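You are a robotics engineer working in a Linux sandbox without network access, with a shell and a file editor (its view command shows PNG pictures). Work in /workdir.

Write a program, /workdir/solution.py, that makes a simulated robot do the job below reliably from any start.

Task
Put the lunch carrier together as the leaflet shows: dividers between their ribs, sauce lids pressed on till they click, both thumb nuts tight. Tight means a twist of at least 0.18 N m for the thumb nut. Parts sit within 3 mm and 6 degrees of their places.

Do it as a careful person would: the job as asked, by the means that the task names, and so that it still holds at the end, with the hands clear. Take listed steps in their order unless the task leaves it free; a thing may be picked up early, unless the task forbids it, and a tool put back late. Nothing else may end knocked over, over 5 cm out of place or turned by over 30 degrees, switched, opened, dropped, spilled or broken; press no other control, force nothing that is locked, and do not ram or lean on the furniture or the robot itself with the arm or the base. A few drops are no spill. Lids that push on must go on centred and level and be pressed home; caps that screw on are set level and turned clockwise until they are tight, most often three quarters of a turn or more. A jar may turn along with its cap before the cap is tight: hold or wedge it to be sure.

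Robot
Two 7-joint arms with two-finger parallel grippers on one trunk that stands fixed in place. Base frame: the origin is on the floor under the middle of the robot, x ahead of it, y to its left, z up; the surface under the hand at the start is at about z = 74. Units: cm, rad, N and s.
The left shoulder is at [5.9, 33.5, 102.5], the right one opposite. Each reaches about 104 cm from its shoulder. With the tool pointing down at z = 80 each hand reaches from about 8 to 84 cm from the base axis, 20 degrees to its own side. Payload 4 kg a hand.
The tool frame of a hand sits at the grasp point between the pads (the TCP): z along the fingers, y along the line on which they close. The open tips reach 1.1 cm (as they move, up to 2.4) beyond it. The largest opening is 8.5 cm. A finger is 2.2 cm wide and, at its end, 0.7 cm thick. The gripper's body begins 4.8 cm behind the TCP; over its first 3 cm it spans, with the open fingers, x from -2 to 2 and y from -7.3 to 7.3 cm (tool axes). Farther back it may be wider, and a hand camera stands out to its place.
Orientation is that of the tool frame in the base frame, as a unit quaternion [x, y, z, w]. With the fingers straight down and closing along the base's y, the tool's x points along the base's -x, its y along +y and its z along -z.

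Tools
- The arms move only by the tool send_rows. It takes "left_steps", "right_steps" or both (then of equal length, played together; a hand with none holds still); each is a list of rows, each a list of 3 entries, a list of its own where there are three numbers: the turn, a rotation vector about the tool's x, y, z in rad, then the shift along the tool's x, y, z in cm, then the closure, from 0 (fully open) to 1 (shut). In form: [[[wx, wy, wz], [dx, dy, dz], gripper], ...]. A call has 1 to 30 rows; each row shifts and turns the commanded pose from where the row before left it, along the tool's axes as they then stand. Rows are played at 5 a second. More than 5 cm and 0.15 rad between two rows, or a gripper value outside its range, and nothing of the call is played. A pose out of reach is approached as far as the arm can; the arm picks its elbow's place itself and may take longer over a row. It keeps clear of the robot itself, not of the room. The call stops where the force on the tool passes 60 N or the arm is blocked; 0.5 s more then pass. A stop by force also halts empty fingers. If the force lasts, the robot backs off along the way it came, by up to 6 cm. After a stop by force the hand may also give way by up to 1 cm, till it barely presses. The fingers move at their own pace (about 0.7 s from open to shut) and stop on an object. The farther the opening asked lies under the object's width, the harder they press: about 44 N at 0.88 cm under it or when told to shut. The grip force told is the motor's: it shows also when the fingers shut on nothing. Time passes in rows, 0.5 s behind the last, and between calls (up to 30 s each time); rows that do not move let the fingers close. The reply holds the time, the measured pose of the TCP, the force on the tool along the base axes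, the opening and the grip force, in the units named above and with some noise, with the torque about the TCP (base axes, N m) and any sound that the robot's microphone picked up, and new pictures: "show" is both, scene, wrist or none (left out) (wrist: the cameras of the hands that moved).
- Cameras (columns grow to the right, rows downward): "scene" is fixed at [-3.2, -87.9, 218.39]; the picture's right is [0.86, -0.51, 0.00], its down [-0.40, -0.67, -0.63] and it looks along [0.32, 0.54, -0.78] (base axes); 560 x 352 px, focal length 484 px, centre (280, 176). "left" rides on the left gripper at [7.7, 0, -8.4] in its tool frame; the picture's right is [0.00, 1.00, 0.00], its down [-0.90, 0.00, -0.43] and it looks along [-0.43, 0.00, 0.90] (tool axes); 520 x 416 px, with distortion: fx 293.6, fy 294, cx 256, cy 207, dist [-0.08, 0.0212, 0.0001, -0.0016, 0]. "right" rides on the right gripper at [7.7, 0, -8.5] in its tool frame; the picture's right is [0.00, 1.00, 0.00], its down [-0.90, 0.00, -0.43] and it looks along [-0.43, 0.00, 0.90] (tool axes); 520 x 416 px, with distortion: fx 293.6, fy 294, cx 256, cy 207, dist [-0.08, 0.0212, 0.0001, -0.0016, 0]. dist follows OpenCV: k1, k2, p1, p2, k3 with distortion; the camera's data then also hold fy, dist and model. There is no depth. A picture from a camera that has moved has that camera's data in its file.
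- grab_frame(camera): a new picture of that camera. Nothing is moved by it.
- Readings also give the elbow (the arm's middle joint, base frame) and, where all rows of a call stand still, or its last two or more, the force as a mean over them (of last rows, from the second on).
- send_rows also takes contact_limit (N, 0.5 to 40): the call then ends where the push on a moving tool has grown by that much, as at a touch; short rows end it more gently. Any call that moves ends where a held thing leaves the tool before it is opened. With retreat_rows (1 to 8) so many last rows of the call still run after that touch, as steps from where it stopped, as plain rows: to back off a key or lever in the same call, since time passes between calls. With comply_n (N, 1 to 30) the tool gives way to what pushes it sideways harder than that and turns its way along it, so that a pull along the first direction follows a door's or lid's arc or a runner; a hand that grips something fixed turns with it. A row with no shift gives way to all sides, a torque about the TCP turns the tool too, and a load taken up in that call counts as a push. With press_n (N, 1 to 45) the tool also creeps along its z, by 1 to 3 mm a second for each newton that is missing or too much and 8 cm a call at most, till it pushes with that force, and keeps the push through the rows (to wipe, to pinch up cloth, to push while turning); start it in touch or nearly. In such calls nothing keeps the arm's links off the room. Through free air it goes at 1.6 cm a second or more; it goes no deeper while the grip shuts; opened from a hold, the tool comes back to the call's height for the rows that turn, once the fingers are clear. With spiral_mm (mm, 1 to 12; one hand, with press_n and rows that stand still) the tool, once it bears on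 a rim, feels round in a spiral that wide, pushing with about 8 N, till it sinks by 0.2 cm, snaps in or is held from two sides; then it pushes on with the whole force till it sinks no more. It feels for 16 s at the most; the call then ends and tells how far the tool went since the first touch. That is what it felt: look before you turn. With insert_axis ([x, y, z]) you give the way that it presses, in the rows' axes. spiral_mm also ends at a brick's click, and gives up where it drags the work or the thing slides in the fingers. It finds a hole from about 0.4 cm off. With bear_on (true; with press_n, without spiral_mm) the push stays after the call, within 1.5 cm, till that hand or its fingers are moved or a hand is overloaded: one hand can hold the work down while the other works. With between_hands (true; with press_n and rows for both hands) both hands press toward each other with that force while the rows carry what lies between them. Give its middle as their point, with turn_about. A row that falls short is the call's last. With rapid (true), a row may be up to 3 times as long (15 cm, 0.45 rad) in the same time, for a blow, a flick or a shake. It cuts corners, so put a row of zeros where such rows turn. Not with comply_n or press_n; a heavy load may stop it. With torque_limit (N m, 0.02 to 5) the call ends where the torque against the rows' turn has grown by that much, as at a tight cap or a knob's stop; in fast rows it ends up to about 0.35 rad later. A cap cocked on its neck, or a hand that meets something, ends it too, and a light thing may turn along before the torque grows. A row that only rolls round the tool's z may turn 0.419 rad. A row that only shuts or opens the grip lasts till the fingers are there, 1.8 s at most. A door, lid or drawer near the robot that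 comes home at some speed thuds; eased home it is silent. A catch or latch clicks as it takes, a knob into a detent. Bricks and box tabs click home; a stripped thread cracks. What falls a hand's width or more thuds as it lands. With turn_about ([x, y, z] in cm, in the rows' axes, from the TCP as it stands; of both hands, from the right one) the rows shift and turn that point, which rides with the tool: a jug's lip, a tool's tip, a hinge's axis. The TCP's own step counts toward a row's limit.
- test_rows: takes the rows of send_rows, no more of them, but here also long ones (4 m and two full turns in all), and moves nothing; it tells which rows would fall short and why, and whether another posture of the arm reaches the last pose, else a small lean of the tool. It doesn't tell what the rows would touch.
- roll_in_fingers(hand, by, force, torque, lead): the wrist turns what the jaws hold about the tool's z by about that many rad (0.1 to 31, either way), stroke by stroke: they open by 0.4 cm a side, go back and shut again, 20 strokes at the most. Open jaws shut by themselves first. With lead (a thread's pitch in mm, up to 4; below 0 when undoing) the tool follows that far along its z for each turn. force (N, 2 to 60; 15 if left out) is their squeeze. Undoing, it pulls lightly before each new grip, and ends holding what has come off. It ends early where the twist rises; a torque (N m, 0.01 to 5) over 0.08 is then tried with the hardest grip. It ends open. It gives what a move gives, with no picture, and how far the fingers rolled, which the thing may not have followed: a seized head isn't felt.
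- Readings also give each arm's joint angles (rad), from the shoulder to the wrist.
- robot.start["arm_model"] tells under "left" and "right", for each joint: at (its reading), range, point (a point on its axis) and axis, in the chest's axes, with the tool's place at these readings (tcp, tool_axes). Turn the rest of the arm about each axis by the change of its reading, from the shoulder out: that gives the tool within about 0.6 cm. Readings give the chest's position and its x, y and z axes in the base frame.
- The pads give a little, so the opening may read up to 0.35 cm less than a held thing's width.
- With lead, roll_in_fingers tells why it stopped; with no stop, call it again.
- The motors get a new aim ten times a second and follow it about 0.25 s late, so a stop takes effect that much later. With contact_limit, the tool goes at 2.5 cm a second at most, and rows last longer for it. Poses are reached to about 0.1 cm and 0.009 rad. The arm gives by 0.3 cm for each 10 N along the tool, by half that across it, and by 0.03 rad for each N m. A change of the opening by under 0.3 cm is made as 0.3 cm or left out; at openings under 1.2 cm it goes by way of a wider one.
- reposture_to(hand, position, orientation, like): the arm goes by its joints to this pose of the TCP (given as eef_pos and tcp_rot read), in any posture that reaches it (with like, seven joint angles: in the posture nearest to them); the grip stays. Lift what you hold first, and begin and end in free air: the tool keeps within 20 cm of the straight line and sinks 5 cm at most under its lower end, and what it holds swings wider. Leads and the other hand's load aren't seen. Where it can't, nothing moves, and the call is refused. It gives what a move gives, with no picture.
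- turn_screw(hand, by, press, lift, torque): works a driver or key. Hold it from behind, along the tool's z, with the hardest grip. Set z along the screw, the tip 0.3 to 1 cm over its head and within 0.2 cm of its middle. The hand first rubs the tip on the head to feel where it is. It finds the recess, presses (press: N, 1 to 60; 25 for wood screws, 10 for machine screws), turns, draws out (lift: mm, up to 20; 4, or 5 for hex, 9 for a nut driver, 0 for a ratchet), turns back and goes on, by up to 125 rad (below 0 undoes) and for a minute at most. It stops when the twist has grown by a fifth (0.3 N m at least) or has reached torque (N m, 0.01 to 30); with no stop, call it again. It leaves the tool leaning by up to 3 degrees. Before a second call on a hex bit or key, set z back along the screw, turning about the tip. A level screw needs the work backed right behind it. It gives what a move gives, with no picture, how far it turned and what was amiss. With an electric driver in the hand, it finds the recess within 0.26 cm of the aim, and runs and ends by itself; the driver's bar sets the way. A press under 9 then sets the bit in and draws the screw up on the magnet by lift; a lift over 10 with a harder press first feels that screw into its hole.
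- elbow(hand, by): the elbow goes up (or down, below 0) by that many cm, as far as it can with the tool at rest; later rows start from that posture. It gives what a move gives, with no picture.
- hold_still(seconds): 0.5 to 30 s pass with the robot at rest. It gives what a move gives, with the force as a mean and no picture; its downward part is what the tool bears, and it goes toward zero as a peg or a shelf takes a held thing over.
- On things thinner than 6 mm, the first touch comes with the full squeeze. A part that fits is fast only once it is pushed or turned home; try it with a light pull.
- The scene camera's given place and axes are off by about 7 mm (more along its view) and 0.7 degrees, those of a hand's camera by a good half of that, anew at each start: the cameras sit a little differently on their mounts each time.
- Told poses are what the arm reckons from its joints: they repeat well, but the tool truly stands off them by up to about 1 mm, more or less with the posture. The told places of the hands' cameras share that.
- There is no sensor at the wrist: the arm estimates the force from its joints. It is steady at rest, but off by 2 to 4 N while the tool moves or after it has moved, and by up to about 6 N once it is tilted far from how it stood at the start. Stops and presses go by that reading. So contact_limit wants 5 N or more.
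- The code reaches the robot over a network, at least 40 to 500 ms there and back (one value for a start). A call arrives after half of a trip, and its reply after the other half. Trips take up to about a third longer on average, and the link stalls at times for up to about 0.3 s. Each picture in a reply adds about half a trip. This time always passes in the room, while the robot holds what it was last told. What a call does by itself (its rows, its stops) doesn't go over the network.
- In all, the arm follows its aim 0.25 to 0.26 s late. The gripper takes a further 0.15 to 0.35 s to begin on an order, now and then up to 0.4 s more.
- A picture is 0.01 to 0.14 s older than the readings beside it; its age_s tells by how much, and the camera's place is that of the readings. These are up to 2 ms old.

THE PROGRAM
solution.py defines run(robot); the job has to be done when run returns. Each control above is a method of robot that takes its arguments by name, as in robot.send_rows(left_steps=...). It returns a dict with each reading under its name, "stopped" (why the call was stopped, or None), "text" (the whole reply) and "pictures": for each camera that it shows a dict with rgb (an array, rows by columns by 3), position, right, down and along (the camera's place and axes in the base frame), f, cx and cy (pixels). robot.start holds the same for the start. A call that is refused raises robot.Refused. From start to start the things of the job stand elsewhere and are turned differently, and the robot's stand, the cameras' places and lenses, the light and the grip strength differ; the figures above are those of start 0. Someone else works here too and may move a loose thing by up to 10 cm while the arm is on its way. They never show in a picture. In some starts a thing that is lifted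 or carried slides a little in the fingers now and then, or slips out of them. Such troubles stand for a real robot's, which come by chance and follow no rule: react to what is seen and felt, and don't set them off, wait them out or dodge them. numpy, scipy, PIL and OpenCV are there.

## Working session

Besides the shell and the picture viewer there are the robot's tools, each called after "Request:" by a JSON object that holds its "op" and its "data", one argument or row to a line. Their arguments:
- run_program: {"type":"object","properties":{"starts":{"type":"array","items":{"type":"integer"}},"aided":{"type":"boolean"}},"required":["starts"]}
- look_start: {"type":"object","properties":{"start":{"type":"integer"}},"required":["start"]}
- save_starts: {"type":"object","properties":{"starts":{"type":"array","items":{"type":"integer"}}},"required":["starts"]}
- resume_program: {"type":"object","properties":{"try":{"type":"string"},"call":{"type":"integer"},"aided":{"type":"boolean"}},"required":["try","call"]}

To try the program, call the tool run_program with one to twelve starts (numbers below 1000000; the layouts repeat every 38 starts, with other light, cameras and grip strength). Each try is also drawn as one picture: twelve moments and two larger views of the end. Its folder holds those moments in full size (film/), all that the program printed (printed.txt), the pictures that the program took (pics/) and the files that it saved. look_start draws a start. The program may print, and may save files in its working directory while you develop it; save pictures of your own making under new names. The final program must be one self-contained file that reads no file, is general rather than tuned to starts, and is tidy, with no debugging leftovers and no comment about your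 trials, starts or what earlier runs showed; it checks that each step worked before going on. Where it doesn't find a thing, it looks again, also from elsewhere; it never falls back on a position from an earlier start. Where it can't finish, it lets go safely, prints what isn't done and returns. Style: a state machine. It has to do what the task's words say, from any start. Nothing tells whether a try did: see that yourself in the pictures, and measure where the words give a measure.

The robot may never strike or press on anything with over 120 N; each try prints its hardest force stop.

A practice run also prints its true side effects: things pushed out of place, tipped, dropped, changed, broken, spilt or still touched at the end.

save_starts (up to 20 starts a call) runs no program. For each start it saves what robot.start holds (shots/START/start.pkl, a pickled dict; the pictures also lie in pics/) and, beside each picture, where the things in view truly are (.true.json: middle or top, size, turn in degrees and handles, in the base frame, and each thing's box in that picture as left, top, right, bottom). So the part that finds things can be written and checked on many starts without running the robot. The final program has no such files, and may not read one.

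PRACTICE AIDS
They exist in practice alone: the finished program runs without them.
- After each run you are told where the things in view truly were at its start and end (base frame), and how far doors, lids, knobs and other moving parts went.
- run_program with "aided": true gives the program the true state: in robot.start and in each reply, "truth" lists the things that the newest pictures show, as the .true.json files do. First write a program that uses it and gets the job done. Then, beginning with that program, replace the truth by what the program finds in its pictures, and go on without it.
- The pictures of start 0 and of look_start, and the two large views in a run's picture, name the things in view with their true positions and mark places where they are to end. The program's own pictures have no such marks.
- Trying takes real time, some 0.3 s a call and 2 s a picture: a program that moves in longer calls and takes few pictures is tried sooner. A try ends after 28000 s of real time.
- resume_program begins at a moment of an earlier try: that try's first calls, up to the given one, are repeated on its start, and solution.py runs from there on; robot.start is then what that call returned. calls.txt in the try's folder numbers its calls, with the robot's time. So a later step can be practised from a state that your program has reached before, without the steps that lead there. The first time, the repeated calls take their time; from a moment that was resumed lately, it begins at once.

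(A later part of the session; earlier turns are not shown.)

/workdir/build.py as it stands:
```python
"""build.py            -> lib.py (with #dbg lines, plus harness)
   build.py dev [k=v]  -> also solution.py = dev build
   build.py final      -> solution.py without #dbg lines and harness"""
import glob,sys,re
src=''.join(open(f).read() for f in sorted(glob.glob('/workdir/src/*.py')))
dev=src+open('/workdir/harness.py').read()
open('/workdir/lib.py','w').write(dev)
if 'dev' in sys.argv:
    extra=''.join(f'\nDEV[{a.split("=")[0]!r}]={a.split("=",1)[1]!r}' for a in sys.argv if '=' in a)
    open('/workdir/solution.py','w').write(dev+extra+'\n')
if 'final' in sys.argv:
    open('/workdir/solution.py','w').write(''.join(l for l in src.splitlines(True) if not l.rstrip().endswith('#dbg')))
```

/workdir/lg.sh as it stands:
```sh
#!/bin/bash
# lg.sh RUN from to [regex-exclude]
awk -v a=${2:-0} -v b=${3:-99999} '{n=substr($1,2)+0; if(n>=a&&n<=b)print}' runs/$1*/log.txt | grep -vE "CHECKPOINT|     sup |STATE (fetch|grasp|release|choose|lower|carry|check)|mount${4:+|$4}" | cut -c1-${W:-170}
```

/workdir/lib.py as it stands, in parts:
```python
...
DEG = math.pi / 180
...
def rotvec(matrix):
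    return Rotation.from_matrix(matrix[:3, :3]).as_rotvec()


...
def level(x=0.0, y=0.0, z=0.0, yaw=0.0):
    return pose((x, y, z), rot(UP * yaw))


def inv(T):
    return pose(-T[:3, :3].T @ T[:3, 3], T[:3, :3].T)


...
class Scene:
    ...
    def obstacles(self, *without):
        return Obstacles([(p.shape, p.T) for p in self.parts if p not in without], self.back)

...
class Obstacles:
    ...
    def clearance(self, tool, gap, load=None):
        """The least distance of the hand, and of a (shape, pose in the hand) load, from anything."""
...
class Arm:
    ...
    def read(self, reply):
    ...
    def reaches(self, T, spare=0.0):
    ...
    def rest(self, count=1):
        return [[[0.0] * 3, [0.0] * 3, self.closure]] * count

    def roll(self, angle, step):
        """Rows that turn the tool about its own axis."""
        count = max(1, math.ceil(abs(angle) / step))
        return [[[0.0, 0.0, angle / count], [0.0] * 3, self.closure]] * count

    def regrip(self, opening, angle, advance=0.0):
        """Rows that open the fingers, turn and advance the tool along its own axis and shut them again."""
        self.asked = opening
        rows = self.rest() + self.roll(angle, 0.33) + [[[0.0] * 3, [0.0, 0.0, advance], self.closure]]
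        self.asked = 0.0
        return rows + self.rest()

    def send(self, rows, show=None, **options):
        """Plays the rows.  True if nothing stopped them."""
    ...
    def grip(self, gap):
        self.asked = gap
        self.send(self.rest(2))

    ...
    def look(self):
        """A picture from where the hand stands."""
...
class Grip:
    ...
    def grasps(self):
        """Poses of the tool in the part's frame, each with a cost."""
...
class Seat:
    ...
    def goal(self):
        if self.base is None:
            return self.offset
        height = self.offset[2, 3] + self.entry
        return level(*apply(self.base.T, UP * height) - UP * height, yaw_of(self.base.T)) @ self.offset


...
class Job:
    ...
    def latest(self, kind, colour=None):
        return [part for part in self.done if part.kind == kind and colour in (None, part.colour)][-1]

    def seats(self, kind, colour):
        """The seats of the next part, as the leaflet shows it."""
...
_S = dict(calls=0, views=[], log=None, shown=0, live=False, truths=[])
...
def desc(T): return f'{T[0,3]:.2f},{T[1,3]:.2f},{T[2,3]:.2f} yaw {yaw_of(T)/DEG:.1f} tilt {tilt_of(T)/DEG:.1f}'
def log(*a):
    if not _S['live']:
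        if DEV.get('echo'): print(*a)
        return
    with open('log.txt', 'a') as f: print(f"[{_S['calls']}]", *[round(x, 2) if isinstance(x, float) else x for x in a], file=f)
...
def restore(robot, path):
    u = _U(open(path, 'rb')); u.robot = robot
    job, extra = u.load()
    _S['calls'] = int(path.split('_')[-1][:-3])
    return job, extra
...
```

```bash
cd /workdir && W=250 ./lg.sh 021 479 | head -70; cut -c1-230 runs/021_start7/moves.txt | sed -n 42,80p
```

```text
[484]   refit nut 50.26,12.86,92.29 yaw 29.6 tilt 0.7 moved [-0.01  0.06 -0.58] sup 0.4 108 [0.05 0.04 0.05]
[484]   refit frame 54.76,7.97,73.92 yaw -47.2 tilt 0.2 moved [-0.32 -0.01  0.01] sup 0.56 130 [0.04 0.04 0.09]
[484]   rel [-0.04 -0.04  0.03] tilt 0.72 yaw 0.0
[484] ==  nut right 3.9 0.00,0.00,2.84 yaw -75.0 tilt 0.0 to 59.29,3.17,92.25 yaw -47.2 tilt 0.0
[486]   refit nut 56.84,-21.23,74.85 yaw 2.9 tilt 1.7 moved [0.05 0.09 0.09] sup 0.6 54 [0.08 0.05 0.2 ]
[488]   refit nut 56.80,-21.25,74.77 yaw 2.9 tilt 1.0 moved [-0.04 -0.02 -0.08] sup 0.6 108 [0.04 0.05 0.06]
[491]   last look [ 0.03 -0.    0.03] 0.46 54
[493]   at grasp [0.   0.05 0.01] gap 2.39 37.9
[495]   held nut [ 0.01 -0.01 -0.03] [ 0.06 -0.37 -0.  ] 2.39
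[497]   held nut [-0.    0.01  0.01] [-0.11  0.03 -0.  ] 2.39
[497]   refit frame 54.79,8.00,73.91 yaw -47.1 tilt 0.2 moved [ 0.04  0.03 -0.01] sup 0.46 76 [0.05 0.05 0.11]
[499]   held nut [ 0.  0. -0.] [ 0.06 -0.08  0.  ] 2.39
[499]   refit frame 54.79,8.00,73.94 yaw -47.1 tilt 0.2 moved [-0.01 -0.    0.03] sup 0.45 84 [0.04 0.05 0.08]
[500]   settled [ 0.02 -0.01  1.55] [0.14 0.11 0.15] [2.2 0.8 1.2]
[500] STATE screw nut 1069.1
[503]   on rod 0.6 [ 0.8 -0.8  1.2]
[513]   run down 17 0.04 [ 2.5 -4.3  1.4]
[520]   refit nut 59.36,3.20,92.28 yaw -47.1 tilt 0.7 moved [ 0.06 -0.02  0.01] sup 0.49 108 [0.05 0.04 0.04]
[520]   refit frame 54.91,8.01,73.94 yaw -47.7 tilt 0.1 moved [ 0.12  0.01 -0.  ] sup 0.6 42 [0.07 0.05 0.15]
[520]   rel [-0.03 -0.01  0.01] tilt 0.67 yaw 0.0
[520] STATE tighten nut 1169.9
[524]   refit frame 54.85,7.95,73.94 yaw -47.7 tilt 0.2 moved [-0.06 -0.06 -0.01] sup 0.6 53 [0.05 0.05 0.15]
[524]   brace 4.19 49.72,14.10,95.25 yaw -60.0 tilt 35.0
[534]   on nut left 2.39 [-0.8  0.  -1. ]
[535]   on nut right 2.55 [ 2.7 -0.4  0.2]
[538]   stroke 100.22 0.09 [-0.29  0.11  0.11] [0.8 0.8 0.9] [-0.8  0.  -1. ] 2.53  
[541]   stroke 99.95 -0.05 [0.04 0.37 0.04] [ 2.  -1.1 -2.5] [-0.8  0.  -1. ] 2.39  
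[544]   stroke 100.22 0.09 [0.09 0.27 0.08] [ 1.2 -1.3  1. ] [-0.8  0.  -1. ] 2.53  
[547]   stroke 99.95 0.01 [-0.13  0.3   0.03] [ 2.1  0.1 -0.5] [-0.8  0.  -1. ] 2.6  
[550]   stroke 100.22 0.16 [-0.02  0.09 -0.05] [ 0.2 -0.8 -1.1] [-0.8  0.  -1. ] 2.55  
[559] STATE tighten None 1281.3
[564]   refit frame 54.86,7.95,73.95 yaw -48.6 tilt 0.2 moved [0.   0.   0.01] sup 0.54 50 [0.04 0.05 0.15]
[564]   brace 4.21 59.95,1.84,95.28 yaw 120.0 tilt 35.0
[580]   on nut right 0.0 [ 0.7 -5.4  9.7]
[580] SETBACK the fingers did not close on the nut
[580] STATE recover None 1321.3
[580] STATE tighten None 1321.3
[581]    STOP send_rows stopped in row 4 (right hand): the held thing left the tool; the commanded pose is now the measured one
[581] SETBACK it slipped out of the fingers
[581] STATE recover None 1323.4
[581] STATE tighten None 1323.4
[587]   refit frame 54.85,8.01,73.96 yaw -48.4 tilt 0.3 moved [-0.01  0.06  0.01] sup 0.52 54 [0.04 0.05 0.14]
[587]   brace 4.2 59.99,1.92,95.29 yaw 120.0 tilt 35.0
[600]   on nut right 2.6 [0.1 0.1 3.8]
[601]    STOP send_rows stopped in row 2 (right hand): the held thing left the tool; the commanded pose is now the measured one
[601] SETBACK it slipped out of the fingers
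[601] STATE recover None 1364.6
[601] STATE tighten None 1364.6
[607]   refit frame 54.39,8.38,73.96 yaw -48.5 tilt 0.3 moved [-0.46  0.37  0.  ] sup 0.08 57 [0.1  0.13 0.15]
[607]   rods [0.02409747549662412, 0.053194758165008044]
[607]   carrier 53.01,10.29,73.96 yaw -46.9 tilt 0.3
[607] SETBACK the carrier has moved
[607] STATE recover None 1380.6
[607] STATE tighten None 1380.6
[611]   refit frame 52.92,10.26,73.97 yaw -46.8 tilt 0.3 moved [-0.09 -0.03  0.01] sup 0.54 51 [0.04 0.05 0.15]
[611]   brace 4.1 58.20,4.29,95.28 yaw 120.0 tilt 35.0
[622]   on nut right 0.0 [ 2.7 -4.1 10.8]
[622] SETBACK the fingers did not close on the nut
[622] STATE recover None 1409.7
[622] STATE tighten None 1409.7
[623]    STOP send_rows stopped in row 4 (right hand): the held thing left the tool; the commanded pose is now the measured one
[623] SETBACK it slipped out of the fingers
[623] STATE recover None 1411.8
[623] STATE tighten None 1411.8
[629]   refit frame 52.90,10.32,73.98 yaw -46.2 tilt 0.2 moved [-0.02  0.06  0.01] sup 0.51 53 [0.04 0.05 0.15]
[629]   brace 4.08 58.22,4.39,95.28 yaw 120.0 tilt 35.0
[636]   on nut right 0.0 [ 1.7 -4.8 10.1]
[636] SETBACK the fingers did not close on the nut
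[636] STATE recover None 1445.4
[636] STATE tighten None 1445.4
[521] send_rows right 7 {} [51.36, 0.01, 101.65] F [2.1, -1.2, -2.3] T [0.21, 0.16, 0.05] gap 8.51 0.1  | 
[522] send_rows right 1 {'show': 'wrist'} [51.39, -0.01, 101.62] F [2.0, -1.3, -2.3] T [0.22, 0.15, 0.05] gap 8.51 0.1  | 
[523] send_rows right 6 {} [59.44, 3.23, 101.1] F [0.8, 1.5, 0.2] T [-0.29, 0.11, 0.05] gap 8.51 0.0  | 
[524] send_rows right 1 {'show': 'wrist'} [59.42, 3.23, 101.15] F [0.9, 0.3, 0.4] T [-0.11, 0.11, 0.04] gap 8.51 0.0  | 
[525] send_rows left 30 {} [47.99, 19.45, 105.95] F [-0.4, -0.5, -1.1] T [0.02, -0.02, -0.01] gap 4.0 0.0  | 
[526] send_rows left 12 {} [49.64, 14.12, 99.25] F [0.4, -1.5, -0.8] T [0.2, -0.03, 0.35] gap 4.0 0.1  | 
[527] send_rows left 2 {} [49.78, 14.14, 97.25] F [-0.7, -1.0, 0.1] T [0.19, -0.06, 0.34] gap 4.0 0.1  | 
[528] send_rows left 1 {'contact_limit': 10} [49.71, 14.08, 97.27] F [1.0, -0.5, -0.4] T [0.09, 0.06, 0.03] gap 4.0 0.0  | 
[529] send_rows left 1 {'contact_limit': 10} [49.75, 14.05, 97.23] F [1.4, -0.9, -0.6] T [0.11, 0.17, 0.03] gap 4.0 0.0  | 
[530] send_rows left 1 {'contact_limit': 10} [49.7, 14.13, 97.23] F [0.5, -1.2, -1.7] T [0.01, -0.09, 0.13] gap 4.0 0.1  | 
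[531] send_rows left 4 {'contact_limit': 8} [49.66, 14.08, 95.27] F [-0.7, -0.7, -0.7] T [0.05, -0.15, 0.19] gap 4.0 0.1  | 
[532] send_rows right 6 {} [59.29, 3.09, 97.11] F [0.8, 0.1, 0.5] T [-0.1, 0.11, 0.05] gap 3.8 0.0  | 
[533] send_rows right 4 {'contact_limit': 8} [59.28, 3.12, 95.08] F [2.0, -1.3, -2.0] T [0.11, 0.26, 0.07] gap 3.8 0.0  | 
[534] send_rows left 2 {} [49.67, 14.1, 95.3] F [-0.8, 0.0, -1.0] T [-0.05, -0.13, 0.23] gap 2.39 37.7  | 
[535] send_rows right 2 {} [59.34, 3.08, 95.17] F [2.7, -0.4, 0.2] T [-0.21, 0.05, 0.07] gap 2.55 38.2  | 
[536] send_rows right 8 {} [59.36, 3.14, 95.16] F [0.2, 0.2, 0.3] T [0.04, 0.07, 0.09] gap 2.53 37.8  | 
[537] send_rows right 18 {'torque_limit': 0.35} [59.34, 3.12, 95.13] F [1.0, 0.8, 0.9] T [-0.24, 0.2, 0.07] gap 2.53 38.1  | 
[538] send_rows right 3 {} [59.33, 3.12, 95.13] F [0.8, 0.8, 0.9] T [-0.29, 0.11, 0.11] gap 2.53 37.3  | 
[539] send_rows right 11 {} [59.35, 3.15, 95.12] F [0.7, 2.3, -0.1] T [-0.33, 0.17, -0.05] gap 2.39 37.9  | 
[540] send_rows right 18 {'torque_limit': 0.35} [59.32, 3.14, 95.07] F [2.3, -0.9, -1.4] T [0.06, 0.35, 0.03] gap 2.39 38.0  | 
[541] send_rows right 3 {} [59.32, 3.14, 95.07] F [2.0, -1.1, -2.5] T [0.04, 0.37, 0.04] gap 2.39 38.2  | 
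[542] send_rows right 11 {} [59.34, 3.16, 95.21] F [1.8, -0.8, 1.5] T [-0.12, 0.24, 0.09] gap 2.53 37.1  | 
[543] send_rows right 18 {'torque_limit': 0.35} [59.34, 3.15, 95.17] F [1.4, -1.4, 1.1] T [0.11, 0.25, 0.09] gap 2.53 37.2  | 
[544] send_rows right 3 {} [59.34, 3.15, 95.17] F [1.2, -1.3, 1.0] T [0.09, 0.27, 0.08] gap 2.53 37.1  | 
[545] send_rows right 11 {} [59.3, 3.18, 95.15] F [2.5, 0.1, 0.3] T [-0.07, 0.34, 0.01] gap 2.6 38.3  | 
[546] send_rows right 18 {'torque_limit': 0.35} [59.31, 3.2, 95.11] F [2.3, -0.3, -0.5] T [-0.1, 0.31, 0.08] gap 2.6 37.4  | 
[547] send_rows right 3 {} [59.31, 3.2, 95.11] F [2.1, 0.1, -0.5] T [-0.13, 0.3, 0.03] gap 2.6 37.9  | 
[548] send_rows right 11 {} [59.29, 3.18, 95.15] F [1.4, -2.3, 0.6] T [0.16, 0.17, 0.16] gap 2.55 38.0  | 
[549] send_rows right 18 {'torque_limit': 0.35} [59.31, 3.19, 95.11] F [0.3, -0.9, -1.3] T [-0.02, 0.09, -0.02] gap 2.55 38.0  | 
[550] send_rows right 3 {} [59.31, 3.19, 95.11] F [0.2, -0.8, -1.1] T [-0.02, 0.09, -0.05] gap 2.55 37.8  | 
[551] send_rows right 11 {} [59.3, 3.16, 95.18] F [0.8, -0.4, 1.4] T [0.01, 0.1, 0.09] gap 2.39 37.9  | 
[552] send_rows right 18 {'torque_limit': 0.35} [59.27, 3.15, 95.16] F [1.4, 0.0, 1.3] T [-0.1, 0.21, 0.01] gap 2.39 37.6 stopped in row 17 (right hand): the torque grew by the amount asked; the commanded pose is now the measured 
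[553] send_rows right 3 {} [59.27, 3.15, 95.16] F [1.5, -0.2, 1.2] T [-0.03, 0.21, 0.08] gap 2.39 37.7  | 
[554] send_rows right 2 {} [59.27, 3.15, 95.16] F [1.7, 0.0, 0.4] T [-0.08, 0.16, 0.08] gap 3.61 0.0  | 
[555] send_rows right 6 {} [59.24, 3.13, 101.16] F [1.5, 0.2, 0.1] T [-0.04, 0.3, -0.13] gap 3.61 0.1  | 
[556] send_rows left 2 {} [49.69, 14.09, 95.3] F [-0.8, -0.8, -0.9] T [0.07, -0.18, 0.23] gap 3.61 0.2  | 
[557] send_rows left 6 {} [49.69, 14.06, 101.32] F [0.0, -0.9, -1.7] T [0.0, -0.17, 0.08] gap 3.61 0.0  | 
[558] send_rows left 30 {} [43.08, 36.03, 105.92] F [0.4, 0.7, -0.8] T [-0.02, -0.18, 0.05] gap 3.61 0.0  | 
[559] send_rows left 12 {} [40.01, 45.97, 105.94] F [0.4, -1.2, -0.5] T [0.23, 0.03, 0.03] gap 3.61 0.0  | 
```

View /workdir/runs/021_start7/film.png

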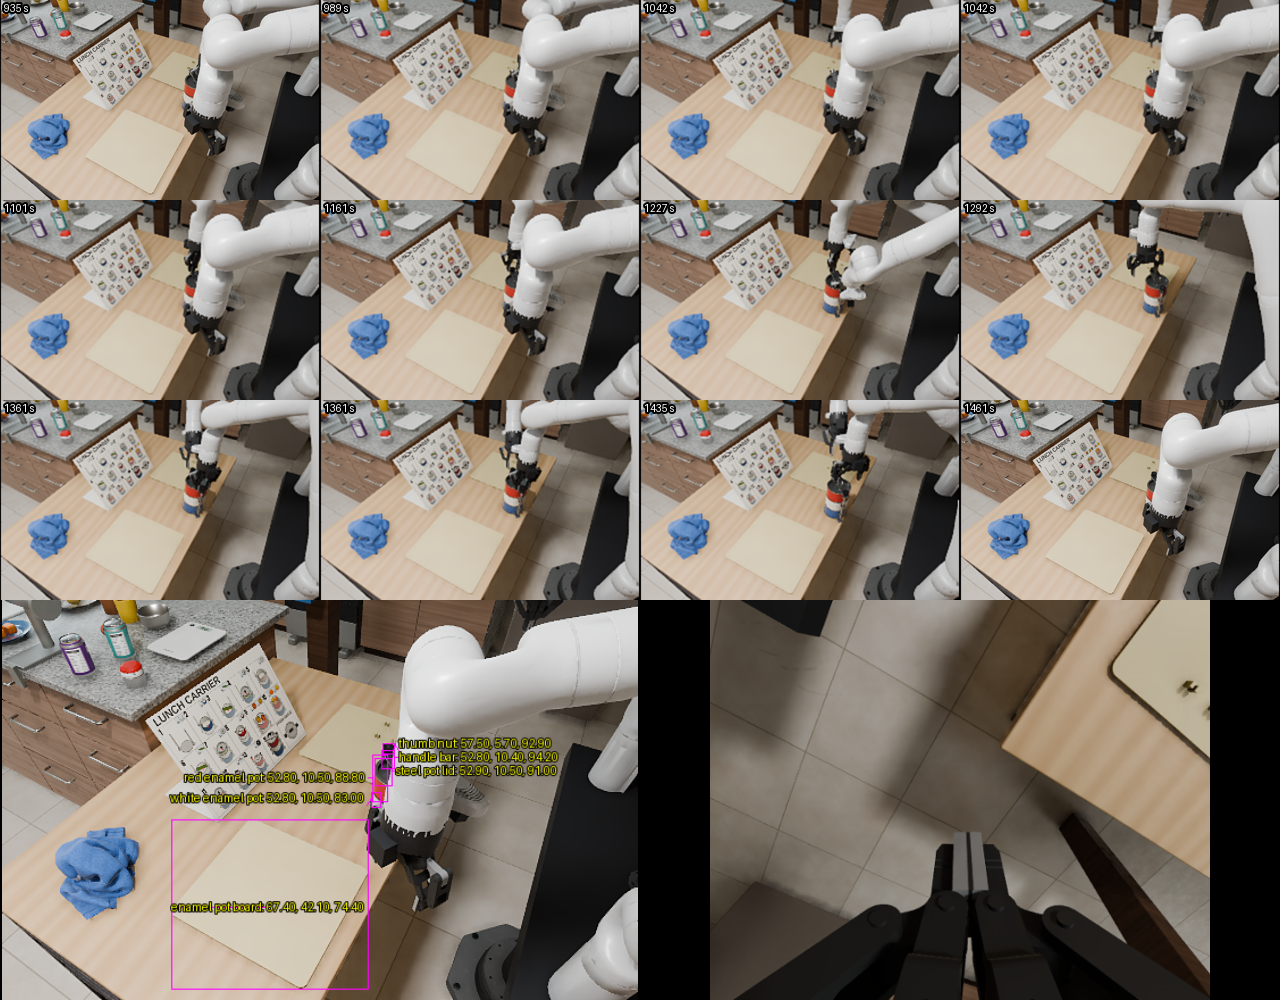

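```bash
cd /workdir && cut -c1-200 runs/021_start7/moves.txt | sed -n 81,103p; cut -c1-200 runs/021_start7/moves.txt | sed -n 109,123p; ls runs/021_start7/film
```

```text
[560] send_rows right 20 {} [39.8, -45.91, 106.01] F [1.4, -1.7, 0.1] T [0.18, 0.17, 0.14] gap 3.61 0.1  | 
[561] send_rows left 18 {} [58.41, 16.21, 101.56] F [0.0, 0.1, 1.0] T [0.01, -0.03, 0.18] gap 8.51 0.1  | 
[562] send_rows left 1 {'show': 'wrist'} [58.4, 16.19, 101.6] F [0.0, 0.0, 1.0] T [0.02, -0.04, 0.17] gap 8.51 0.0  | 
[563] send_rows left 6 {} [50.36, 12.83, 101.08] F [-0.3, -0.6, 0.2] T [0.21, 0.09, 0.22] gap 8.51 0.0  | 
[564] send_rows left 1 {'show': 'wrist'} [50.4, 12.84, 101.09] F [-0.3, -0.6, 0.2] T [0.2, 0.1, 0.22] gap 8.51 0.2  | 
[565] send_rows right 30 {} [60.14, 1.78, 105.2] F [-1.3, -0.6, 3.5] T [-0.33, -0.41, -0.19] gap 4.0 0.0  | 
[566] send_rows right 4 {} [60.13, 1.73, 99.09] F [-2.3, -1.2, 2.3] T [-0.06, -0.44, -0.29] gap 4.0 0.0  | 
[567] send_rows right 1 {} [59.85, 1.84, 97.27] F [-0.8, -0.9, 1.9] T [-0.18, -0.19, -0.15] gap 3.73 0.1  | 
[568] send_rows right 1 {'contact_limit': 10} [59.94, 1.88, 97.31] F [-1.0, -0.6, 2.8] T [-0.32, -0.23, -0.18] gap 3.73 0.1  | 
[569] send_rows right 1 {'contact_limit': 10} [60.0, 1.78, 97.28] F [-0.3, -0.8, 2.1] T [-0.13, -0.17, -0.1] gap 3.73 0.1  | 
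[570] send_rows right 1 {'contact_limit': 10} [59.98, 1.91, 97.34] F [-0.6, -0.9, 2.9] T [-0.23, -0.26, -0.14] gap 3.73 0.1  | 
[571] send_rows right 1 {'contact_limit': 10} [59.9, 1.81, 97.17] F [-0.5, -2.2, 2.0] T [-0.06, -0.11, -0.17] gap 3.73 0.1  | 
[572] send_rows right 4 {'contact_limit': 8} [59.96, 1.87, 95.31] F [0.1, -0.7, 3.4] T [-0.32, -0.26, 0.05] gap 3.73 0.0  | 
[573] send_rows left 5 {} [50.55, 13.05, 97.01] F [-0.4, 0.0, 0.5] T [-0.11, -0.11, 0.3] gap 3.8 0.1  | 
[574] send_rows left 1 {'contact_limit': 10} [50.46, 12.9, 97.15] F [0.0, -0.8, 0.7] T [0.1, 0.07, 0.13] gap 3.8 0.0  | 
[575] send_rows left 1 {'contact_limit': 10} [50.52, 12.98, 97.14] F [-1.7, 0.6, -0.6] T [-0.07, -0.29, 0.15] gap 3.8 0.0  | 
[576] send_rows left 1 {'contact_limit': 10} [50.55, 12.94, 97.13] F [-0.4, -1.2, -0.1] T [0.14, -0.03, 0.19] gap 3.8 0.1  | 
[577] send_rows left 1 {'contact_limit': 10} [50.56, 12.9, 97.13] F [-1.0, 0.2, 0.1] T [-0.07, -0.09, 0.03] gap 3.8 0.0  | 
[578] send_rows left 1 {'contact_limit': 10} [50.47, 12.98, 97.02] F [-0.5, -0.8, 0.6] T [0.24, -0.11, 0.12] gap 3.8 0.1  | 
[579] send_rows left 4 {'contact_limit': 8} [50.55, 12.96, 95.09] F [-0.7, -0.2, 1.0] T [0.05, -0.02, 0.16] gap 3.8 0.0  | 
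[580] send_rows right 2 {} [60.29, 1.51, 96.02] F [0.7, -5.4, 9.7] T [-0.23, -0.3, -0.38] gap 0.0 28.2  | 
[581] send_rows right 30 {} [60.05, 1.83, 101.03] F [0.1, -0.6, 1.2] T [-0.12, -0.21, -0.03] gap 0.0 28.7 stopped in row 4 (right hand): the held thing left the tool; the commanded pose is now the mea
[582] send_rows right 30 {} [42.19, -40.95, 105.97] F [1.0, -0.8, 0.9] T [-0.03, 0.28, -0.01] gap 0.0 28.8  | 
[588] send_rows right 30 {} [59.97, 1.87, 105.2] F [-0.8, -0.5, 4.1] T [-0.33, -0.34, -0.13] gap 4.0 0.2  | 
[589] send_rows right 4 {} [60.01, 1.92, 99.12] F [-0.6, -1.2, 3.3] T [-0.21, -0.39, -0.02] gap 4.0 0.1  | 
[590] send_rows right 1 {} [59.97, 1.9, 97.29] F [-0.3, -0.1, 1.3] T [-0.3, -0.15, -0.13] gap 3.68 0.1  | 
[591] send_rows right 1 {'contact_limit': 10} [59.99, 1.91, 97.29] F [-0.9, -2.0, 2.4] T [-0.15, -0.26, -0.25] gap 3.68 0.0  | 
[592] send_rows right 1 {'contact_limit': 10} [59.98, 1.9, 97.29] F [-1.9, 0.7, 3.5] T [-0.51, -0.41, -0.2] gap 3.68 0.0  | 
[593] send_rows right 1 {'contact_limit': 10} [59.98, 1.91, 97.31] F [-0.1, -0.4, 2.3] T [-0.27, -0.09, -0.13] gap 3.68 0.1  | 
[594] send_rows right 5 {'contact_limit': 8} [59.97, 1.95, 95.25] F [-1.4, 0.6, 3.2] T [-0.41, -0.4, -0.01] gap 3.68 0.0  | 
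[595] send_rows left 6 {} [50.54, 12.92, 97.1] F [0.1, -1.1, 0.9] T [0.15, 0.02, 0.32] gap 3.8 0.1  | 
[596] send_rows left 1 {'contact_limit': 10} [50.49, 13.01, 97.11] F [0.7, -1.1, 0.6] T [0.15, 0.16, 0.18] gap 3.8 0.0  | 
[597] send_rows left 1 {'contact_limit': 10} [50.51, 13.01, 97.12] F [-0.8, 0.0, -0.4] T [-0.02, -0.09, 0.12] gap 3.8 0.1  | 
[598] send_rows left 1 {'contact_limit': 10} [50.54, 12.96, 97.08] F [0.0, -0.8, 0.6] T [0.04, 0.0, 0.1] gap 3.8 0.0  | 
[599] send_rows left 4 {'contact_limit': 8} [50.53, 13.07, 95.05] F [-0.2, -1.2, -0.4] T [0.26, -0.07, 0.26] gap 3.8 0.1  | 
[600] send_rows right 2 {} [60.0, 1.96, 95.3] F [0.1, 0.1, 3.8] T [-0.35, -0.3, -0.03] gap 2.6 37.7  | 
[601] send_rows left 2 {} [50.42, 13.0, 95.13] F [-2.9, -0.7, -0.5] T [0.1, -0.25, 0.15] gap 2.55 38.1 stopped in row 2 (right hand): the held thing left the tool; the commanded pose is now the measur
[602] send_rows right 30 {} [42.96, -39.36, 106.54] F [2.2, -0.2, 1.1] T [-0.04, 0.37, 0.03] gap 0.0 30.6  | 
00_935s.png
01_989s.png
02_1042s.png
03_1042s.png
04_1101s.png
05_1161s.png
06_1227s.png
07_1292s.png
08_1361s.png
09_1361s.png
10_1435s.png
11_1461s.png
```

```bash
cd /workdir && cat > exp/tq.py <<'E'
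def main(robot):
    job,_=restore(robot,'/workdir/runs/021_start7/ck_535.pk')
    for arm in job.arms: arm.read(robot.start)
    _S['calls']=550
    helper,arm=job.arms
    helper.asked=0; arm.asked=0
    for s in range(3):
        arm.send(arm.regrip(3.4,-100*DEG)+arm.rest(2))
        start=arm.tool; out=[f'{arm.torque[2]:.2f}']
        for k in range(12):
            arm.send(arm.roll(100/12*DEG,0.1)+arm.rest(2))
            helper.read(arm.reply)
            out.append(f'{rotvec(inv(start)@arm.tool)[2]/DEG:.0f}:{arm.torque[2]:.2f}/{helper.force[0]:.1f},{helper.force[1]:.1f}{arm.heard}')
            if arm.heard: break
        log('stroke',' '.join(out), arm.gap, helper.gap)
        if arm.heard: break
    v=arm.look()
E
python build.py dev script=tq
```

```text
(no output)
```

Request:
{"op": "resume_program", "data": {
  "try": "021_start7",
  "call": 550,
  "aided": true
}}

```text
start 7: the program ran to its end; ended at 1324 s after 40 calls; force stops 0; side effects: vianda nut0 is still touched; vianda nut1 is still touched; picture: runs/022_start7/film.png
truly, at the start (base frame, cm): lunch carrier frame middle [71.3, 16.3, 83.8], turned -172.0 degrees; blue enamel pot middle [75.8, 34.8, 77.5], turned -44.0 degrees; steel pot lid middle [80.2, -7.9, 75.6], turned -92.0 degrees; pot divider middle [69.3, -22.1, 76.5], turned -92.0 degrees; white enamel pot middle [56.0, 52.1, 77.5], turned 78.0 degrees; steel pot lid middle [79.8, -22.4, 75.6], turned -92.0 degrees; pot divider middle [63.8, -21.9, 76.5], turned -92.0 degrees; red enamel pot middle [75.6, 49.5, 77.5], turned -44.0 degrees; steel pot lid middle [66.4, -7.5, 75.6], turned -92.0 degrees; yellow sauce cup middle [63.0, 38.1, 76.1], turned -89.0 degrees; orange sauce cup middle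 [57.8, 12.3, 75.3], turned -35.0 degrees; handle bar middle [56.4, -8.7, 77.2], turned -92.0 degrees; yellow sauce lid middle [55.6, 30.7, 75.4], turned -179.0 degrees; thumb nut middle [56.8, -21.2, 75.6], turned 178.0 degrees; orange sauce lid middle [55.5, 37.9, 75.4], turned -179.0 degrees; thumb nut middle [56.7, -27.0, 75.6], turned 178.0 degrees
truly, at the end (base frame, cm): lunch carrier frame middle [54.8, 8.0, 83.8], turned 132.0 degrees; blue enamel pot middle [54.9, 8.0, 77.3], turned -48.0 degrees; steel pot lid middle [54.9, 8.0, 91.0], turned -92.0 degrees; white enamel pot middle [54.8, 8.1, 83.0], turned 132.0 degrees; steel pot lid middle [54.8, 8.1, 85.2], turned -110.0 degrees; red enamel pot middle [54.9, 8.0, 88.8], turned -48.0 degrees; steel pot lid middle [54.9, 8.0, 79.4], turned -83.0 degrees; handle bar middle [54.9, 8.0, 94.2], turned -48.0 degrees; thumb nut middle [59.2, 3.1, 92.9], turned 129.0 degrees; thumb nut middle [50.4, 12.9, 93.1], turned 52.0 degrees; pot lid board middle [70.0, -15.1, 75.1], turned -92.0 degrees; enamel pot board middle [67.4, 42.1, 74.4], turned -89.0 degrees; lunch carrier leaflet middle [99.7, 11.0, 87.3], turned -92.0 degrees
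```

```bash
cd /workdir && cat runs/022*/log.txt
```

```text
[563] stroke 0.10 8:0.04/-0.3,-0.4 16:-0.01/-0.2,-0.5 25:0.05/-0.3,-0.6 33:0.11/-0.2,-0.5 42:0.12/-0.2,-0.6 50:0.06/-0.6,-0.4 58:0.12/-0.2,-0.6 66:0.05/-0.6,-0.4 75:0.15/-0.4,-0.4 83:0.28/-0.3,-0.3 91:0.32/0.3,0.4 99:0.35/0.6,0.7 2.44 2.39
[576] stroke 0.00 7:0.26/-0.5,0.6 16:0.45/0.1,1.3 24:0.48/0.7,1.0 33:0.48/0.1,2.0 41:0.24/1.4,1.6 50:0.20/-0.9,3.1 58:-0.06/-1.4,0.2 66:0.05/-1.0,0.0 74:0.39/1.2,0.9 83:0.36/1.7,0.7 91:0.18/1.0,1.1 100:0.14/2.1,0.7 2.55 2.39
[589] stroke -0.07 8:0.03/-0.4,1.4 17:-0.08/-0.7,1.1 25:0.03/-1.1,0.4 33:0.35/1.1,2.4 41:0.43/1.4,2.2 50:0.31/1.4,2.0 59:0.23/0.6,1.4 67:-0.10/0.2,-0.2 75:0.31/1.7,-0.1 83:0.38/2.3,0.4 91:0.25/2.6,0.6 100:0.08/2.1,0.7 2.6 2.39
[590] END real 495.24 cpu 1.01
```

```bash
cd /workdir && W=200 ./lg.sh 016_start3/ 0 9999 | grep -nE "cup|cap|SETBACK" | head -70; grep -h "     sup" runs/016_start3/log.txt | sed -n 20,50p
```

```text
[290]      sup 0.28 0.31 49 49
[294]      sup 0.46 0.47 50 50
[296]      sup 0.25 0.34 49 49
[318]      sup 0.44 0.43 50 52
[320]      sup 0.49 0.48 50 52
[322]      sup 0.23 0.34 50 51
[331]      sup 0.47 0.49 49 50
[333]      sup 0.28 0.35 44 40
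[337]      sup 0.47 0.5 49 50
[339]      sup 0.28 0.37 44 39
[350]      sup 0.41 0.57 46 48
[352]      sup 0.53 0.54 40 39
[360]      sup 0.53 0.56 48 48
[387]      sup 0.45 0.47 49 50
[389]      sup 0.48 0.44 48 51
[391]      sup 0.26 0.33 51 50
[402]      sup 0.46 0.5 50 50
[404]      sup 0.34 0.33 50 50
[415]      sup 0.46 0.45 50 50
[417]      sup 0.31 0.34 50 48awk: fatal: cannot open file `runs/016_start3/*/log.txt' for reading: No such file or directory
```

```bash
cd /workdir && export OMP_NUM_THREADS=1; W=170 ./lg.sh 016_start3 280 340 2>&1| head -5; awk '{n=substr($1,2)+0; if(n>=283&&n<=342)print}' runs/016_start3/log.txt | grep -vE "CHECKPOINT|STATE" | cut -c1-150; CROP=380 COLS=4 ALL=1 python fits.py 016_start3 290:cup 294:cup 296:cup 318:cup 320:cup 322:cup 331:cup 333:cup 2>&1 | tail -5
```

```text
[282]   last look [ 0.02 -0.02  0.03] 0.46 76
[284]   at grasp [ 0.03  0.04 -0.01] gap 0.6 34.5
[286]   held yellow cup [-0.14 -0.02 -0.  ] [-0.14 -0.79  0.  ] 0.6
[288]   held yellow cup [-0.   -0.01 -0.  ] [ 0.19 -0.07  0.  ] 0.6
[288]   refit red pot 54.03,5.03,85.98 yaw 135.1 tilt 0.1 moved [ 0.01  0.03 -0.02] sup 0.56 201 [0.03 0.03 0.03]
[284]   at grasp [ 0.03  0.04 -0.01] gap 0.6 34.5
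[286]      sup 0.45 0.44 49 52
[286]   held yellow cup [-0.14 -0.02 -0.  ] [-0.14 -0.79  0.  ] 0.6
[288]      sup 0.48 0.49 50 50
[288]   held yellow cup [-0.   -0.01 -0.  ] [ 0.19 -0.07  0.  ] 0.6
[288]   refit red pot 54.03,5.03,85.98 yaw 135.1 tilt 0.1 moved [ 0.01  0.03 -0.02] sup 0.56 201 [0.03 0.03 0.03]
[290]      sup 0.28 0.31 49 49
[290] SETBACK it has moved in the fingers
[294]      sup 0.46 0.47 50 50
[294]   held yellow cup [ 0.    0.   -0.01] [-0.05 -0.   -0.  ] 0.6
[294]   refit red pot 54.04,5.02,85.99 yaw 135.0 tilt 0.1 moved [ 0.01 -0.01  0.01] sup 0.56 199 [0.03 0.03 0.03]
[296]      sup 0.25 0.34 49 49
[296]   held yellow cup [-0.13  0.02  0.13] [-0.24 -2.16 -0.01] 0.6
[296]   refit red pot 54.05,5.00,86.00 yaw 135.2 tilt 0.0 moved [ 0.01 -0.01  0.01] sup 0.54 302 [0.02 0.02 0.02]
[298]   settled [-0.01  0.01  0.75] [ 0.13 -0.05 -0.31] [-0.6  0.4 -0.2]
[300]   seated [ 0.02 -0.06  0.  ] [-0.1  1.3  5. ]
[307]   refit yellow cup 55.74,3.19,86.43 yaw 15.3 tilt 2.0 moved [-0.03 -0.07  0.13] sup 0.52 168 [0.04 0.04 0.04]
[307]   rel [-0.05  0.14  0.12] tilt 1.97 yaw 0.0
[307] ==  orange cup left 5.22 1.15,1.15,3.28 yaw 135.0 tilt 0.0 to 52.35,6.69,86.30 yaw 135.2 tilt 0.0
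[309]   refit orange cup 56.91,15.60,74.13 yaw -3.0 tilt 0.8 moved [0.   0.02 0.19] sup 0.63 89 [0.05 0.05 0.13]
[311]   refit orange cup 56.93,15.67,73.93 yaw -3.0 tilt 0.7 moved [ 0.02  0.07 -0.19] sup 0.53 179 [0.03 0.03 0.05]
[314]   last look [0.01 0.02 0.01] 0.48 75
[316]   at grasp [-0.12 -0.05  0.03] gap 0.6 34.8
[318]      sup 0.44 0.43 50 52
[318]   held orange cup [-0.14  0.04 -0.02] [ 0.13 -0.04 -0.  ] 0.6
[320]      sup 0.49 0.48 50 52
[320]   held orange cup [-0.01 -0.01  0.  ] [ 0.06 -0.57  0.  ] 0.6
[320]   refit red pot 53.97,4.93,85.97 yaw 134.7 tilt 0.0 moved [-0.08 -0.08 -0.03] sup 0.62 197 [0.03 0.02 0.03]
[322]      sup 0.23 0.34 50 51
[322]   held orange cup [ 0.08  0.02 -0.27] [-1.45 -3.1  -0.05] 0.6
[322]   refit red pot 54.02,4.91,86.00 yaw 134.8 tilt 0.2 moved [ 0.04 -0.01  0.04] sup 0.5 322 [0.02 0.02 0.02]
[325]   settled [ 0.01 -0.02  0.81] [0.22 0.08 0.05] [-0.4  0.3  0.6]
[327]   seated [0.03 0.03 0.41] [-0.6  0.5  1.9]
[327] SETBACK it does not go in
[331]      sup 0.47 0.49 49 50
[331]   held orange cup [-0.03 -0.03  0.01] [-0.06  0.06 -0.01] 0.6
[331]   refit red pot 54.02,4.87,85.97 yaw 134.7 tilt 0.1 moved [ 0.   -0.04 -0.04] sup 0.62 200 [0.02 0.03 0.03]
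[333]      sup 0.28 0.35 44 40
[333] SETBACK it has moved in the fingers
[337]      sup 0.47 0.5 49 50
[337]   held orange cup [0. 0. 0.] [ 0.01 -0.03  0.  ] 0.6
[337]   refit red pot 54.02,4.87,85.95 yaw 134.7 tilt 0.1 moved [-0.    0.   -0.01] sup 0.62 200 [0.02 0.03 0.03]
[339]      sup 0.28 0.37 44 39
[339]   held orange cup [ 0.21 -0.08 -0.64] [-0.95 -3.53 -0.1 ] 0.6
[339]   refit red pot 54.02,4.88,85.96 yaw 134.7 tilt 0.2 moved [0.   0.01 0.01] sup 0.59 291 [0.02 0.02 0.02]
```

View /workdir/v/m.png

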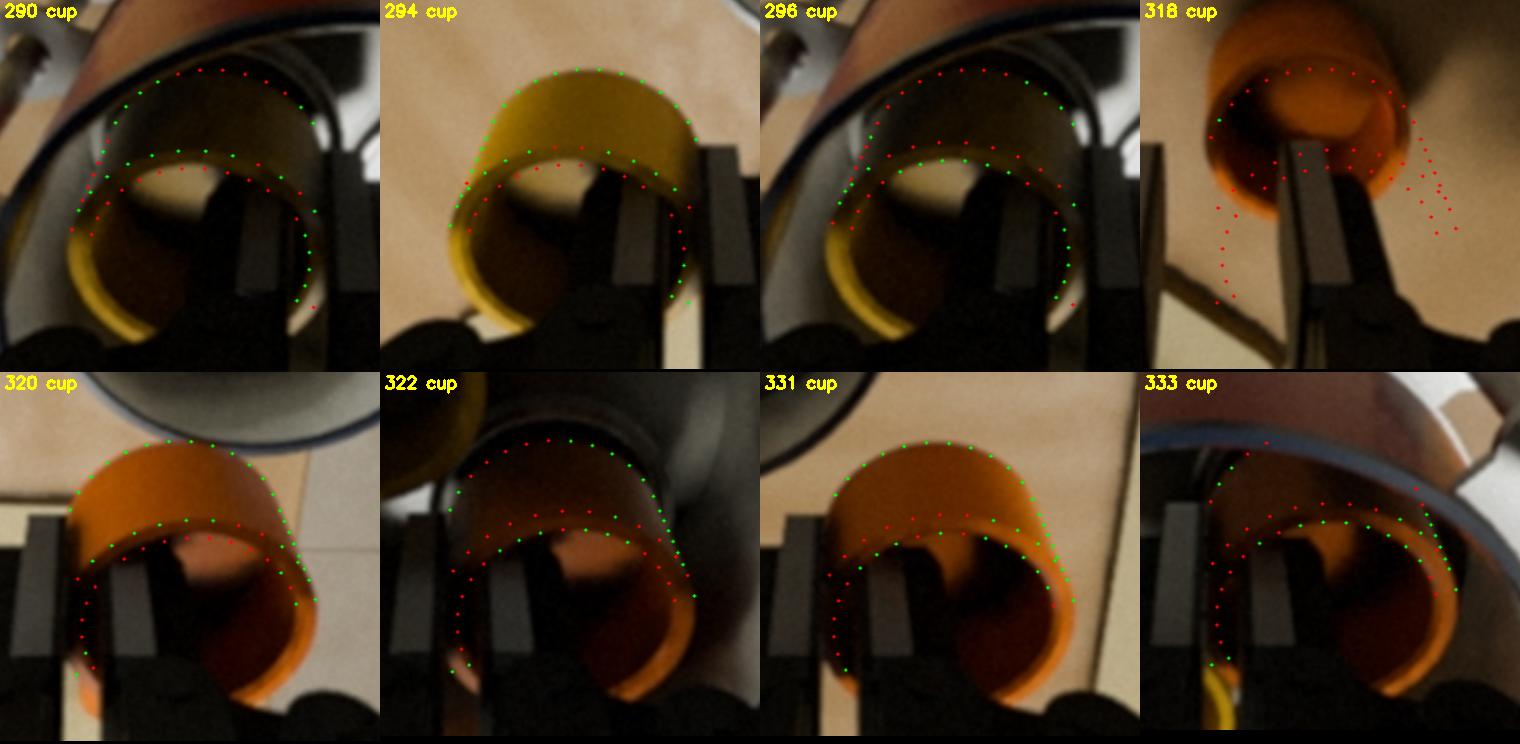

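```bash
cd /workdir && export OMP_NUM_THREADS=1; grep -h "== " runs/016_start7/log.txt runs/016_start5/log.txt | cut -c1-140; python build.py; cat > t11.py <<'E'
import sys,pickle
from lib import *
import lib
class R: start=None
def load(p):
    r=R(); job,_=restore(r,p); return job
job=load(sys.argv[1])
t=job.task; part=t.part; print(part)
obs=job.scene.obstacles(part)
seat=t.seats[0]
for arm in job.arms[:1]:
  for lean in (0,-5,5,10):
    grasp=[g for g,c in t.grip.grasps()][(0,-5,5,-10,10).index(lean)]
    print(lean,[ (a,round(min(obs.clearance(seat.goal@level(z=h,yaw=a*DEG)@grasp,t.grip.release) for h in (0,.7,1.5,3,5)),2),arm.reaches(seat.goal@level(yaw=a*DEG)@grasp)) for a in (-30,-15,0,15,30,150,165,180,195,210)])
print(desc(seat.goal), desc(job.latest('pot').T), desc(inv(job.latest('pot').T)@seat.goal))
E
grep -n "==  orange cap" -A2 runs/016_start7/log.txt | cut -c1-100
```

```text
[30] ==  orange cup left 3.54 -1.41,0.82,3.28 yaw 60.0 tilt 0.0 to 61.00,22.00,74.00 yaw 0.0 tilt 0.0
[52] ==  frame left 4.66 -6.60,0.00,18.28 yaw 90.0 tilt 0.0 to 55.00,8.00,74.00 yaw -45.0 tilt 0.0
[75] ==  blue pot left 4.84 0.00,5.15,5.77 yaw 0.0 tilt 0.0 to 55.06,8.05,74.54 yaw -44.8 tilt 0.0
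[102] ==  divider right 9.21 1.50,-0.00,4.27 yaw 180.0 tilt 0.0 to 55.11,8.01,74.89 yaw 135.1 tilt 0.0
[131] ==  lid right 4.22 0.00,0.00,2.96 yaw -90.0 tilt 0.0 to 55.04,8.00,78.67 yaw 134.9 tilt 0.0
[155] ==  white pot left 3.57 0.00,5.15,5.77 yaw 0.0 tilt 0.0 to 55.07,8.04,80.34 yaw -44.9 tilt 0.0
[182] ==  divider right 4.54 1.50,-0.00,3.87 yaw 180.0 tilt 0.0 to 55.08,8.09,80.64 yaw 134.7 tilt 0.0
[207] ==  lid right 5.85 -0.19,0.11,3.05 yaw -30.0 tilt 5.0 to 55.05,8.07,84.41 yaw 134.6 tilt 0.0
[235] ==  red pot left 4.62 0.00,5.15,5.77 yaw 0.0 tilt 0.0 to 55.09,8.00,86.20 yaw -45.2 tilt 0.0
[261] ==  yellow cup left 4.35 -1.15,1.15,3.28 yaw 45.0 tilt 0.0 to 56.87,6.34,86.39 yaw 135.0 tilt 0.0
[286] ==  orange cup left 5.12 1.63,-0.00,3.28 yaw 90.0 tilt 0.0 to 53.45,9.72,86.39 yaw 135.2 tilt 0.0
[314] ==  yellow cap left 4.61 0.15,0.26,2.57 yaw 60.0 tilt 0.0 to 56.83,6.37,88.55 yaw 135.2 tilt 0.0
[347] ==  orange cap left 10.08 -0.14,-0.25,2.78 yaw 60.0 tilt 15.0 to 53.52,9.69,88.49 yaw 135.0 tilt 0.0
[389] ==  lid right 8.65 -0.62,0.16,3.16 yaw -15.0 tilt 15.0 to 55.17,8.02,90.31 yaw 135.5 tilt 0.0
[418] ==  bar right 3.81 0.00,0.00,5.28 yaw 180.0 tilt 0.0 to 55.08,8.04,91.92 yaw -45.0 tilt 0.0
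[447] ==  nut right 3.7 0.00,0.00,2.84 yaw -75.0 tilt 0.0 to 50.42,12.70,92.19 yaw -45.1 tilt 0.0
[30] ==  orange cup left 3.28 -1.41,0.82,3.28 yaw 60.0 tilt 0.0 to 60.00,26.00,74.00 yaw 0.0 tilt 0.0
[51] ==  frame left 4.15 -6.60,0.00,18.28 yaw -90.0 tilt 0.0 to 52.00,8.00,74.00 yaw -45.0 tilt 0.0
[72] ==  blue pot left 4.57 0.00,5.15,5.77 yaw 0.0 tilt 0.0 to 52.01,7.95,74.43 yaw 134.8 tilt 0.0
[99] ==  divider right 8.45 1.50,-0.00,4.27 yaw 180.0 tilt 0.0 to 52.03,7.87,74.79 yaw 134.7 tilt 0.0
[128] ==  lid right 3.86 0.00,0.00,2.96 yaw -90.0 tilt 0.0 to 52.01,7.90,78.71 yaw 134.6 tilt 0.0
[156] ==  white pot left 3.37 0.00,5.15,5.77 yaw 0.0 tilt 0.0 to 52.03,7.96,80.19 yaw 134.8 tilt 0.0
[191] ==  divider right 4.2 1.50,-0.00,3.87 yaw 180.0 tilt 0.0 to 52.08,7.96,80.53 yaw 134.9 tilt 0.0
[217] ==  lid right 4.37 0.00,0.00,2.96 yaw -75.0 tilt 0.0 to 52.13,7.95,84.42 yaw 134.8 tilt 0.0
[243] ==  red pot left 4.32 0.00,5.15,5.77 yaw 0.0 tilt 0.0 to 52.01,7.95,86.02 yaw 134.8 tilt 0.0
[273] ==  yellow cup left 4.03 -1.15,1.15,3.28 yaw 45.0 tilt 0.0 to 53.76,6.26,86.30 yaw 134.9 tilt 0.0
[302] ==  orange cup left 5.12 1.57,-0.42,3.28 yaw 75.0 tilt 0.0 to 50.36,9.67,86.29 yaw 134.9 tilt 0.0
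[331] ==  yellow cap left 4.38 0.08,0.29,2.57 yaw 75.0 tilt 0.0 to 53.75,6.34,88.39 yaw 134.9 tilt 0.0
[371] ==  orange cap left 9.12 -0.07,-0.07,2.73 yaw 45.0 tilt 10.0 to 50.45,9.58,88.35 yaw 134.9 tilt 0.0
[405] ==  lid right 4.59 0.00,0.00,2.96 yaw -90.0 tilt 0.0 to 52.11,7.96,90.21 yaw 134.9 tilt 0.0
[434] ==  bar right 3.37 0.00,0.00,5.28 yaw 180.0 tilt 0.0 to 52.02,7.96,91.82 yaw 134.8 tilt 0.0
[462] ==  nut right 3.39 0.00,0.00,2.84 yaw -75.0 tilt 0.0 to 56.69,3.28,92.19 yaw 134.7 tilt 0.0
[478] ==  nut right 3.44 0.00,0.00,2.84 yaw -75.0 tilt 0.0 to 56.69,3.28,92.19 yaw 134.7 tilt 0.0
401:[347] ==  orange cap left 10.08 -0.14,-0.25,2.78 yaw 60.0 tilt 15.0 to 53.52,9.69,88.49 yaw 135.
402-[347] STATE fetch orange cap 718.6
403-[347] CHECKPOINT fetch
```

```bash
cd /workdir && export OMP_NUM_THREADS=1; ls runs/016_start7/ck_34*; python t11.py runs/016_start7/ck_347.pk
```

```text
runs/016_start7/ck_34.pk
runs/016_start7/ck_342.pk
runs/016_start7/ck_347.pk
orange cap
0 [(-30, -0.44, np.True_), (-15, -0.25, np.True_), (0, -0.0, np.True_), (15, -0.21, np.True_), (30, -0.49, np.True_), (150, -0.22, np.True_), (165, -0.04, False), (180, 0.36, False), (195, -0.01, False), (210, -0.27, np.True_)]
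-5 [(-30, -0.44, np.True_), (-15, -0.17, np.True_), (0, 0.04, np.True_), (15, -0.13, np.True_), (30, -0.49, np.True_), (150, -0.33, np.True_), (165, -0.04, False), (180, 0.31, False), (195, -0.1, False), (210, -0.28, np.True_)]
5 [(-30, -0.51, np.True_), (-15, -0.33, np.True_), (0, -0.0, np.True_), (15, -0.39, np.True_), (30, -0.49, np.True_), (150, -0.22, np.True_), (165, 0.03, False), (180, 0.38, False), (195, 0.07, False), (210, -0.27, np.True_)]
10 [(-30, -0.66, np.True_), (-15, -0.33, np.True_), (0, -0.17, np.True_), (15, -0.39, np.True_), (30, -0.6, np.True_), (150, -0.22, np.True_), (165, 0.09, False), (180, 0.39, False), (195, 0.13, False), (210, -0.26, np.True_)]
53.52,9.69,88.49 yaw 135.0 tilt 0.0 55.16,8.00,86.12 yaw 135.2 tilt 0.2 2.35,-0.04,2.37 yaw -0.2 tilt 0.2
```

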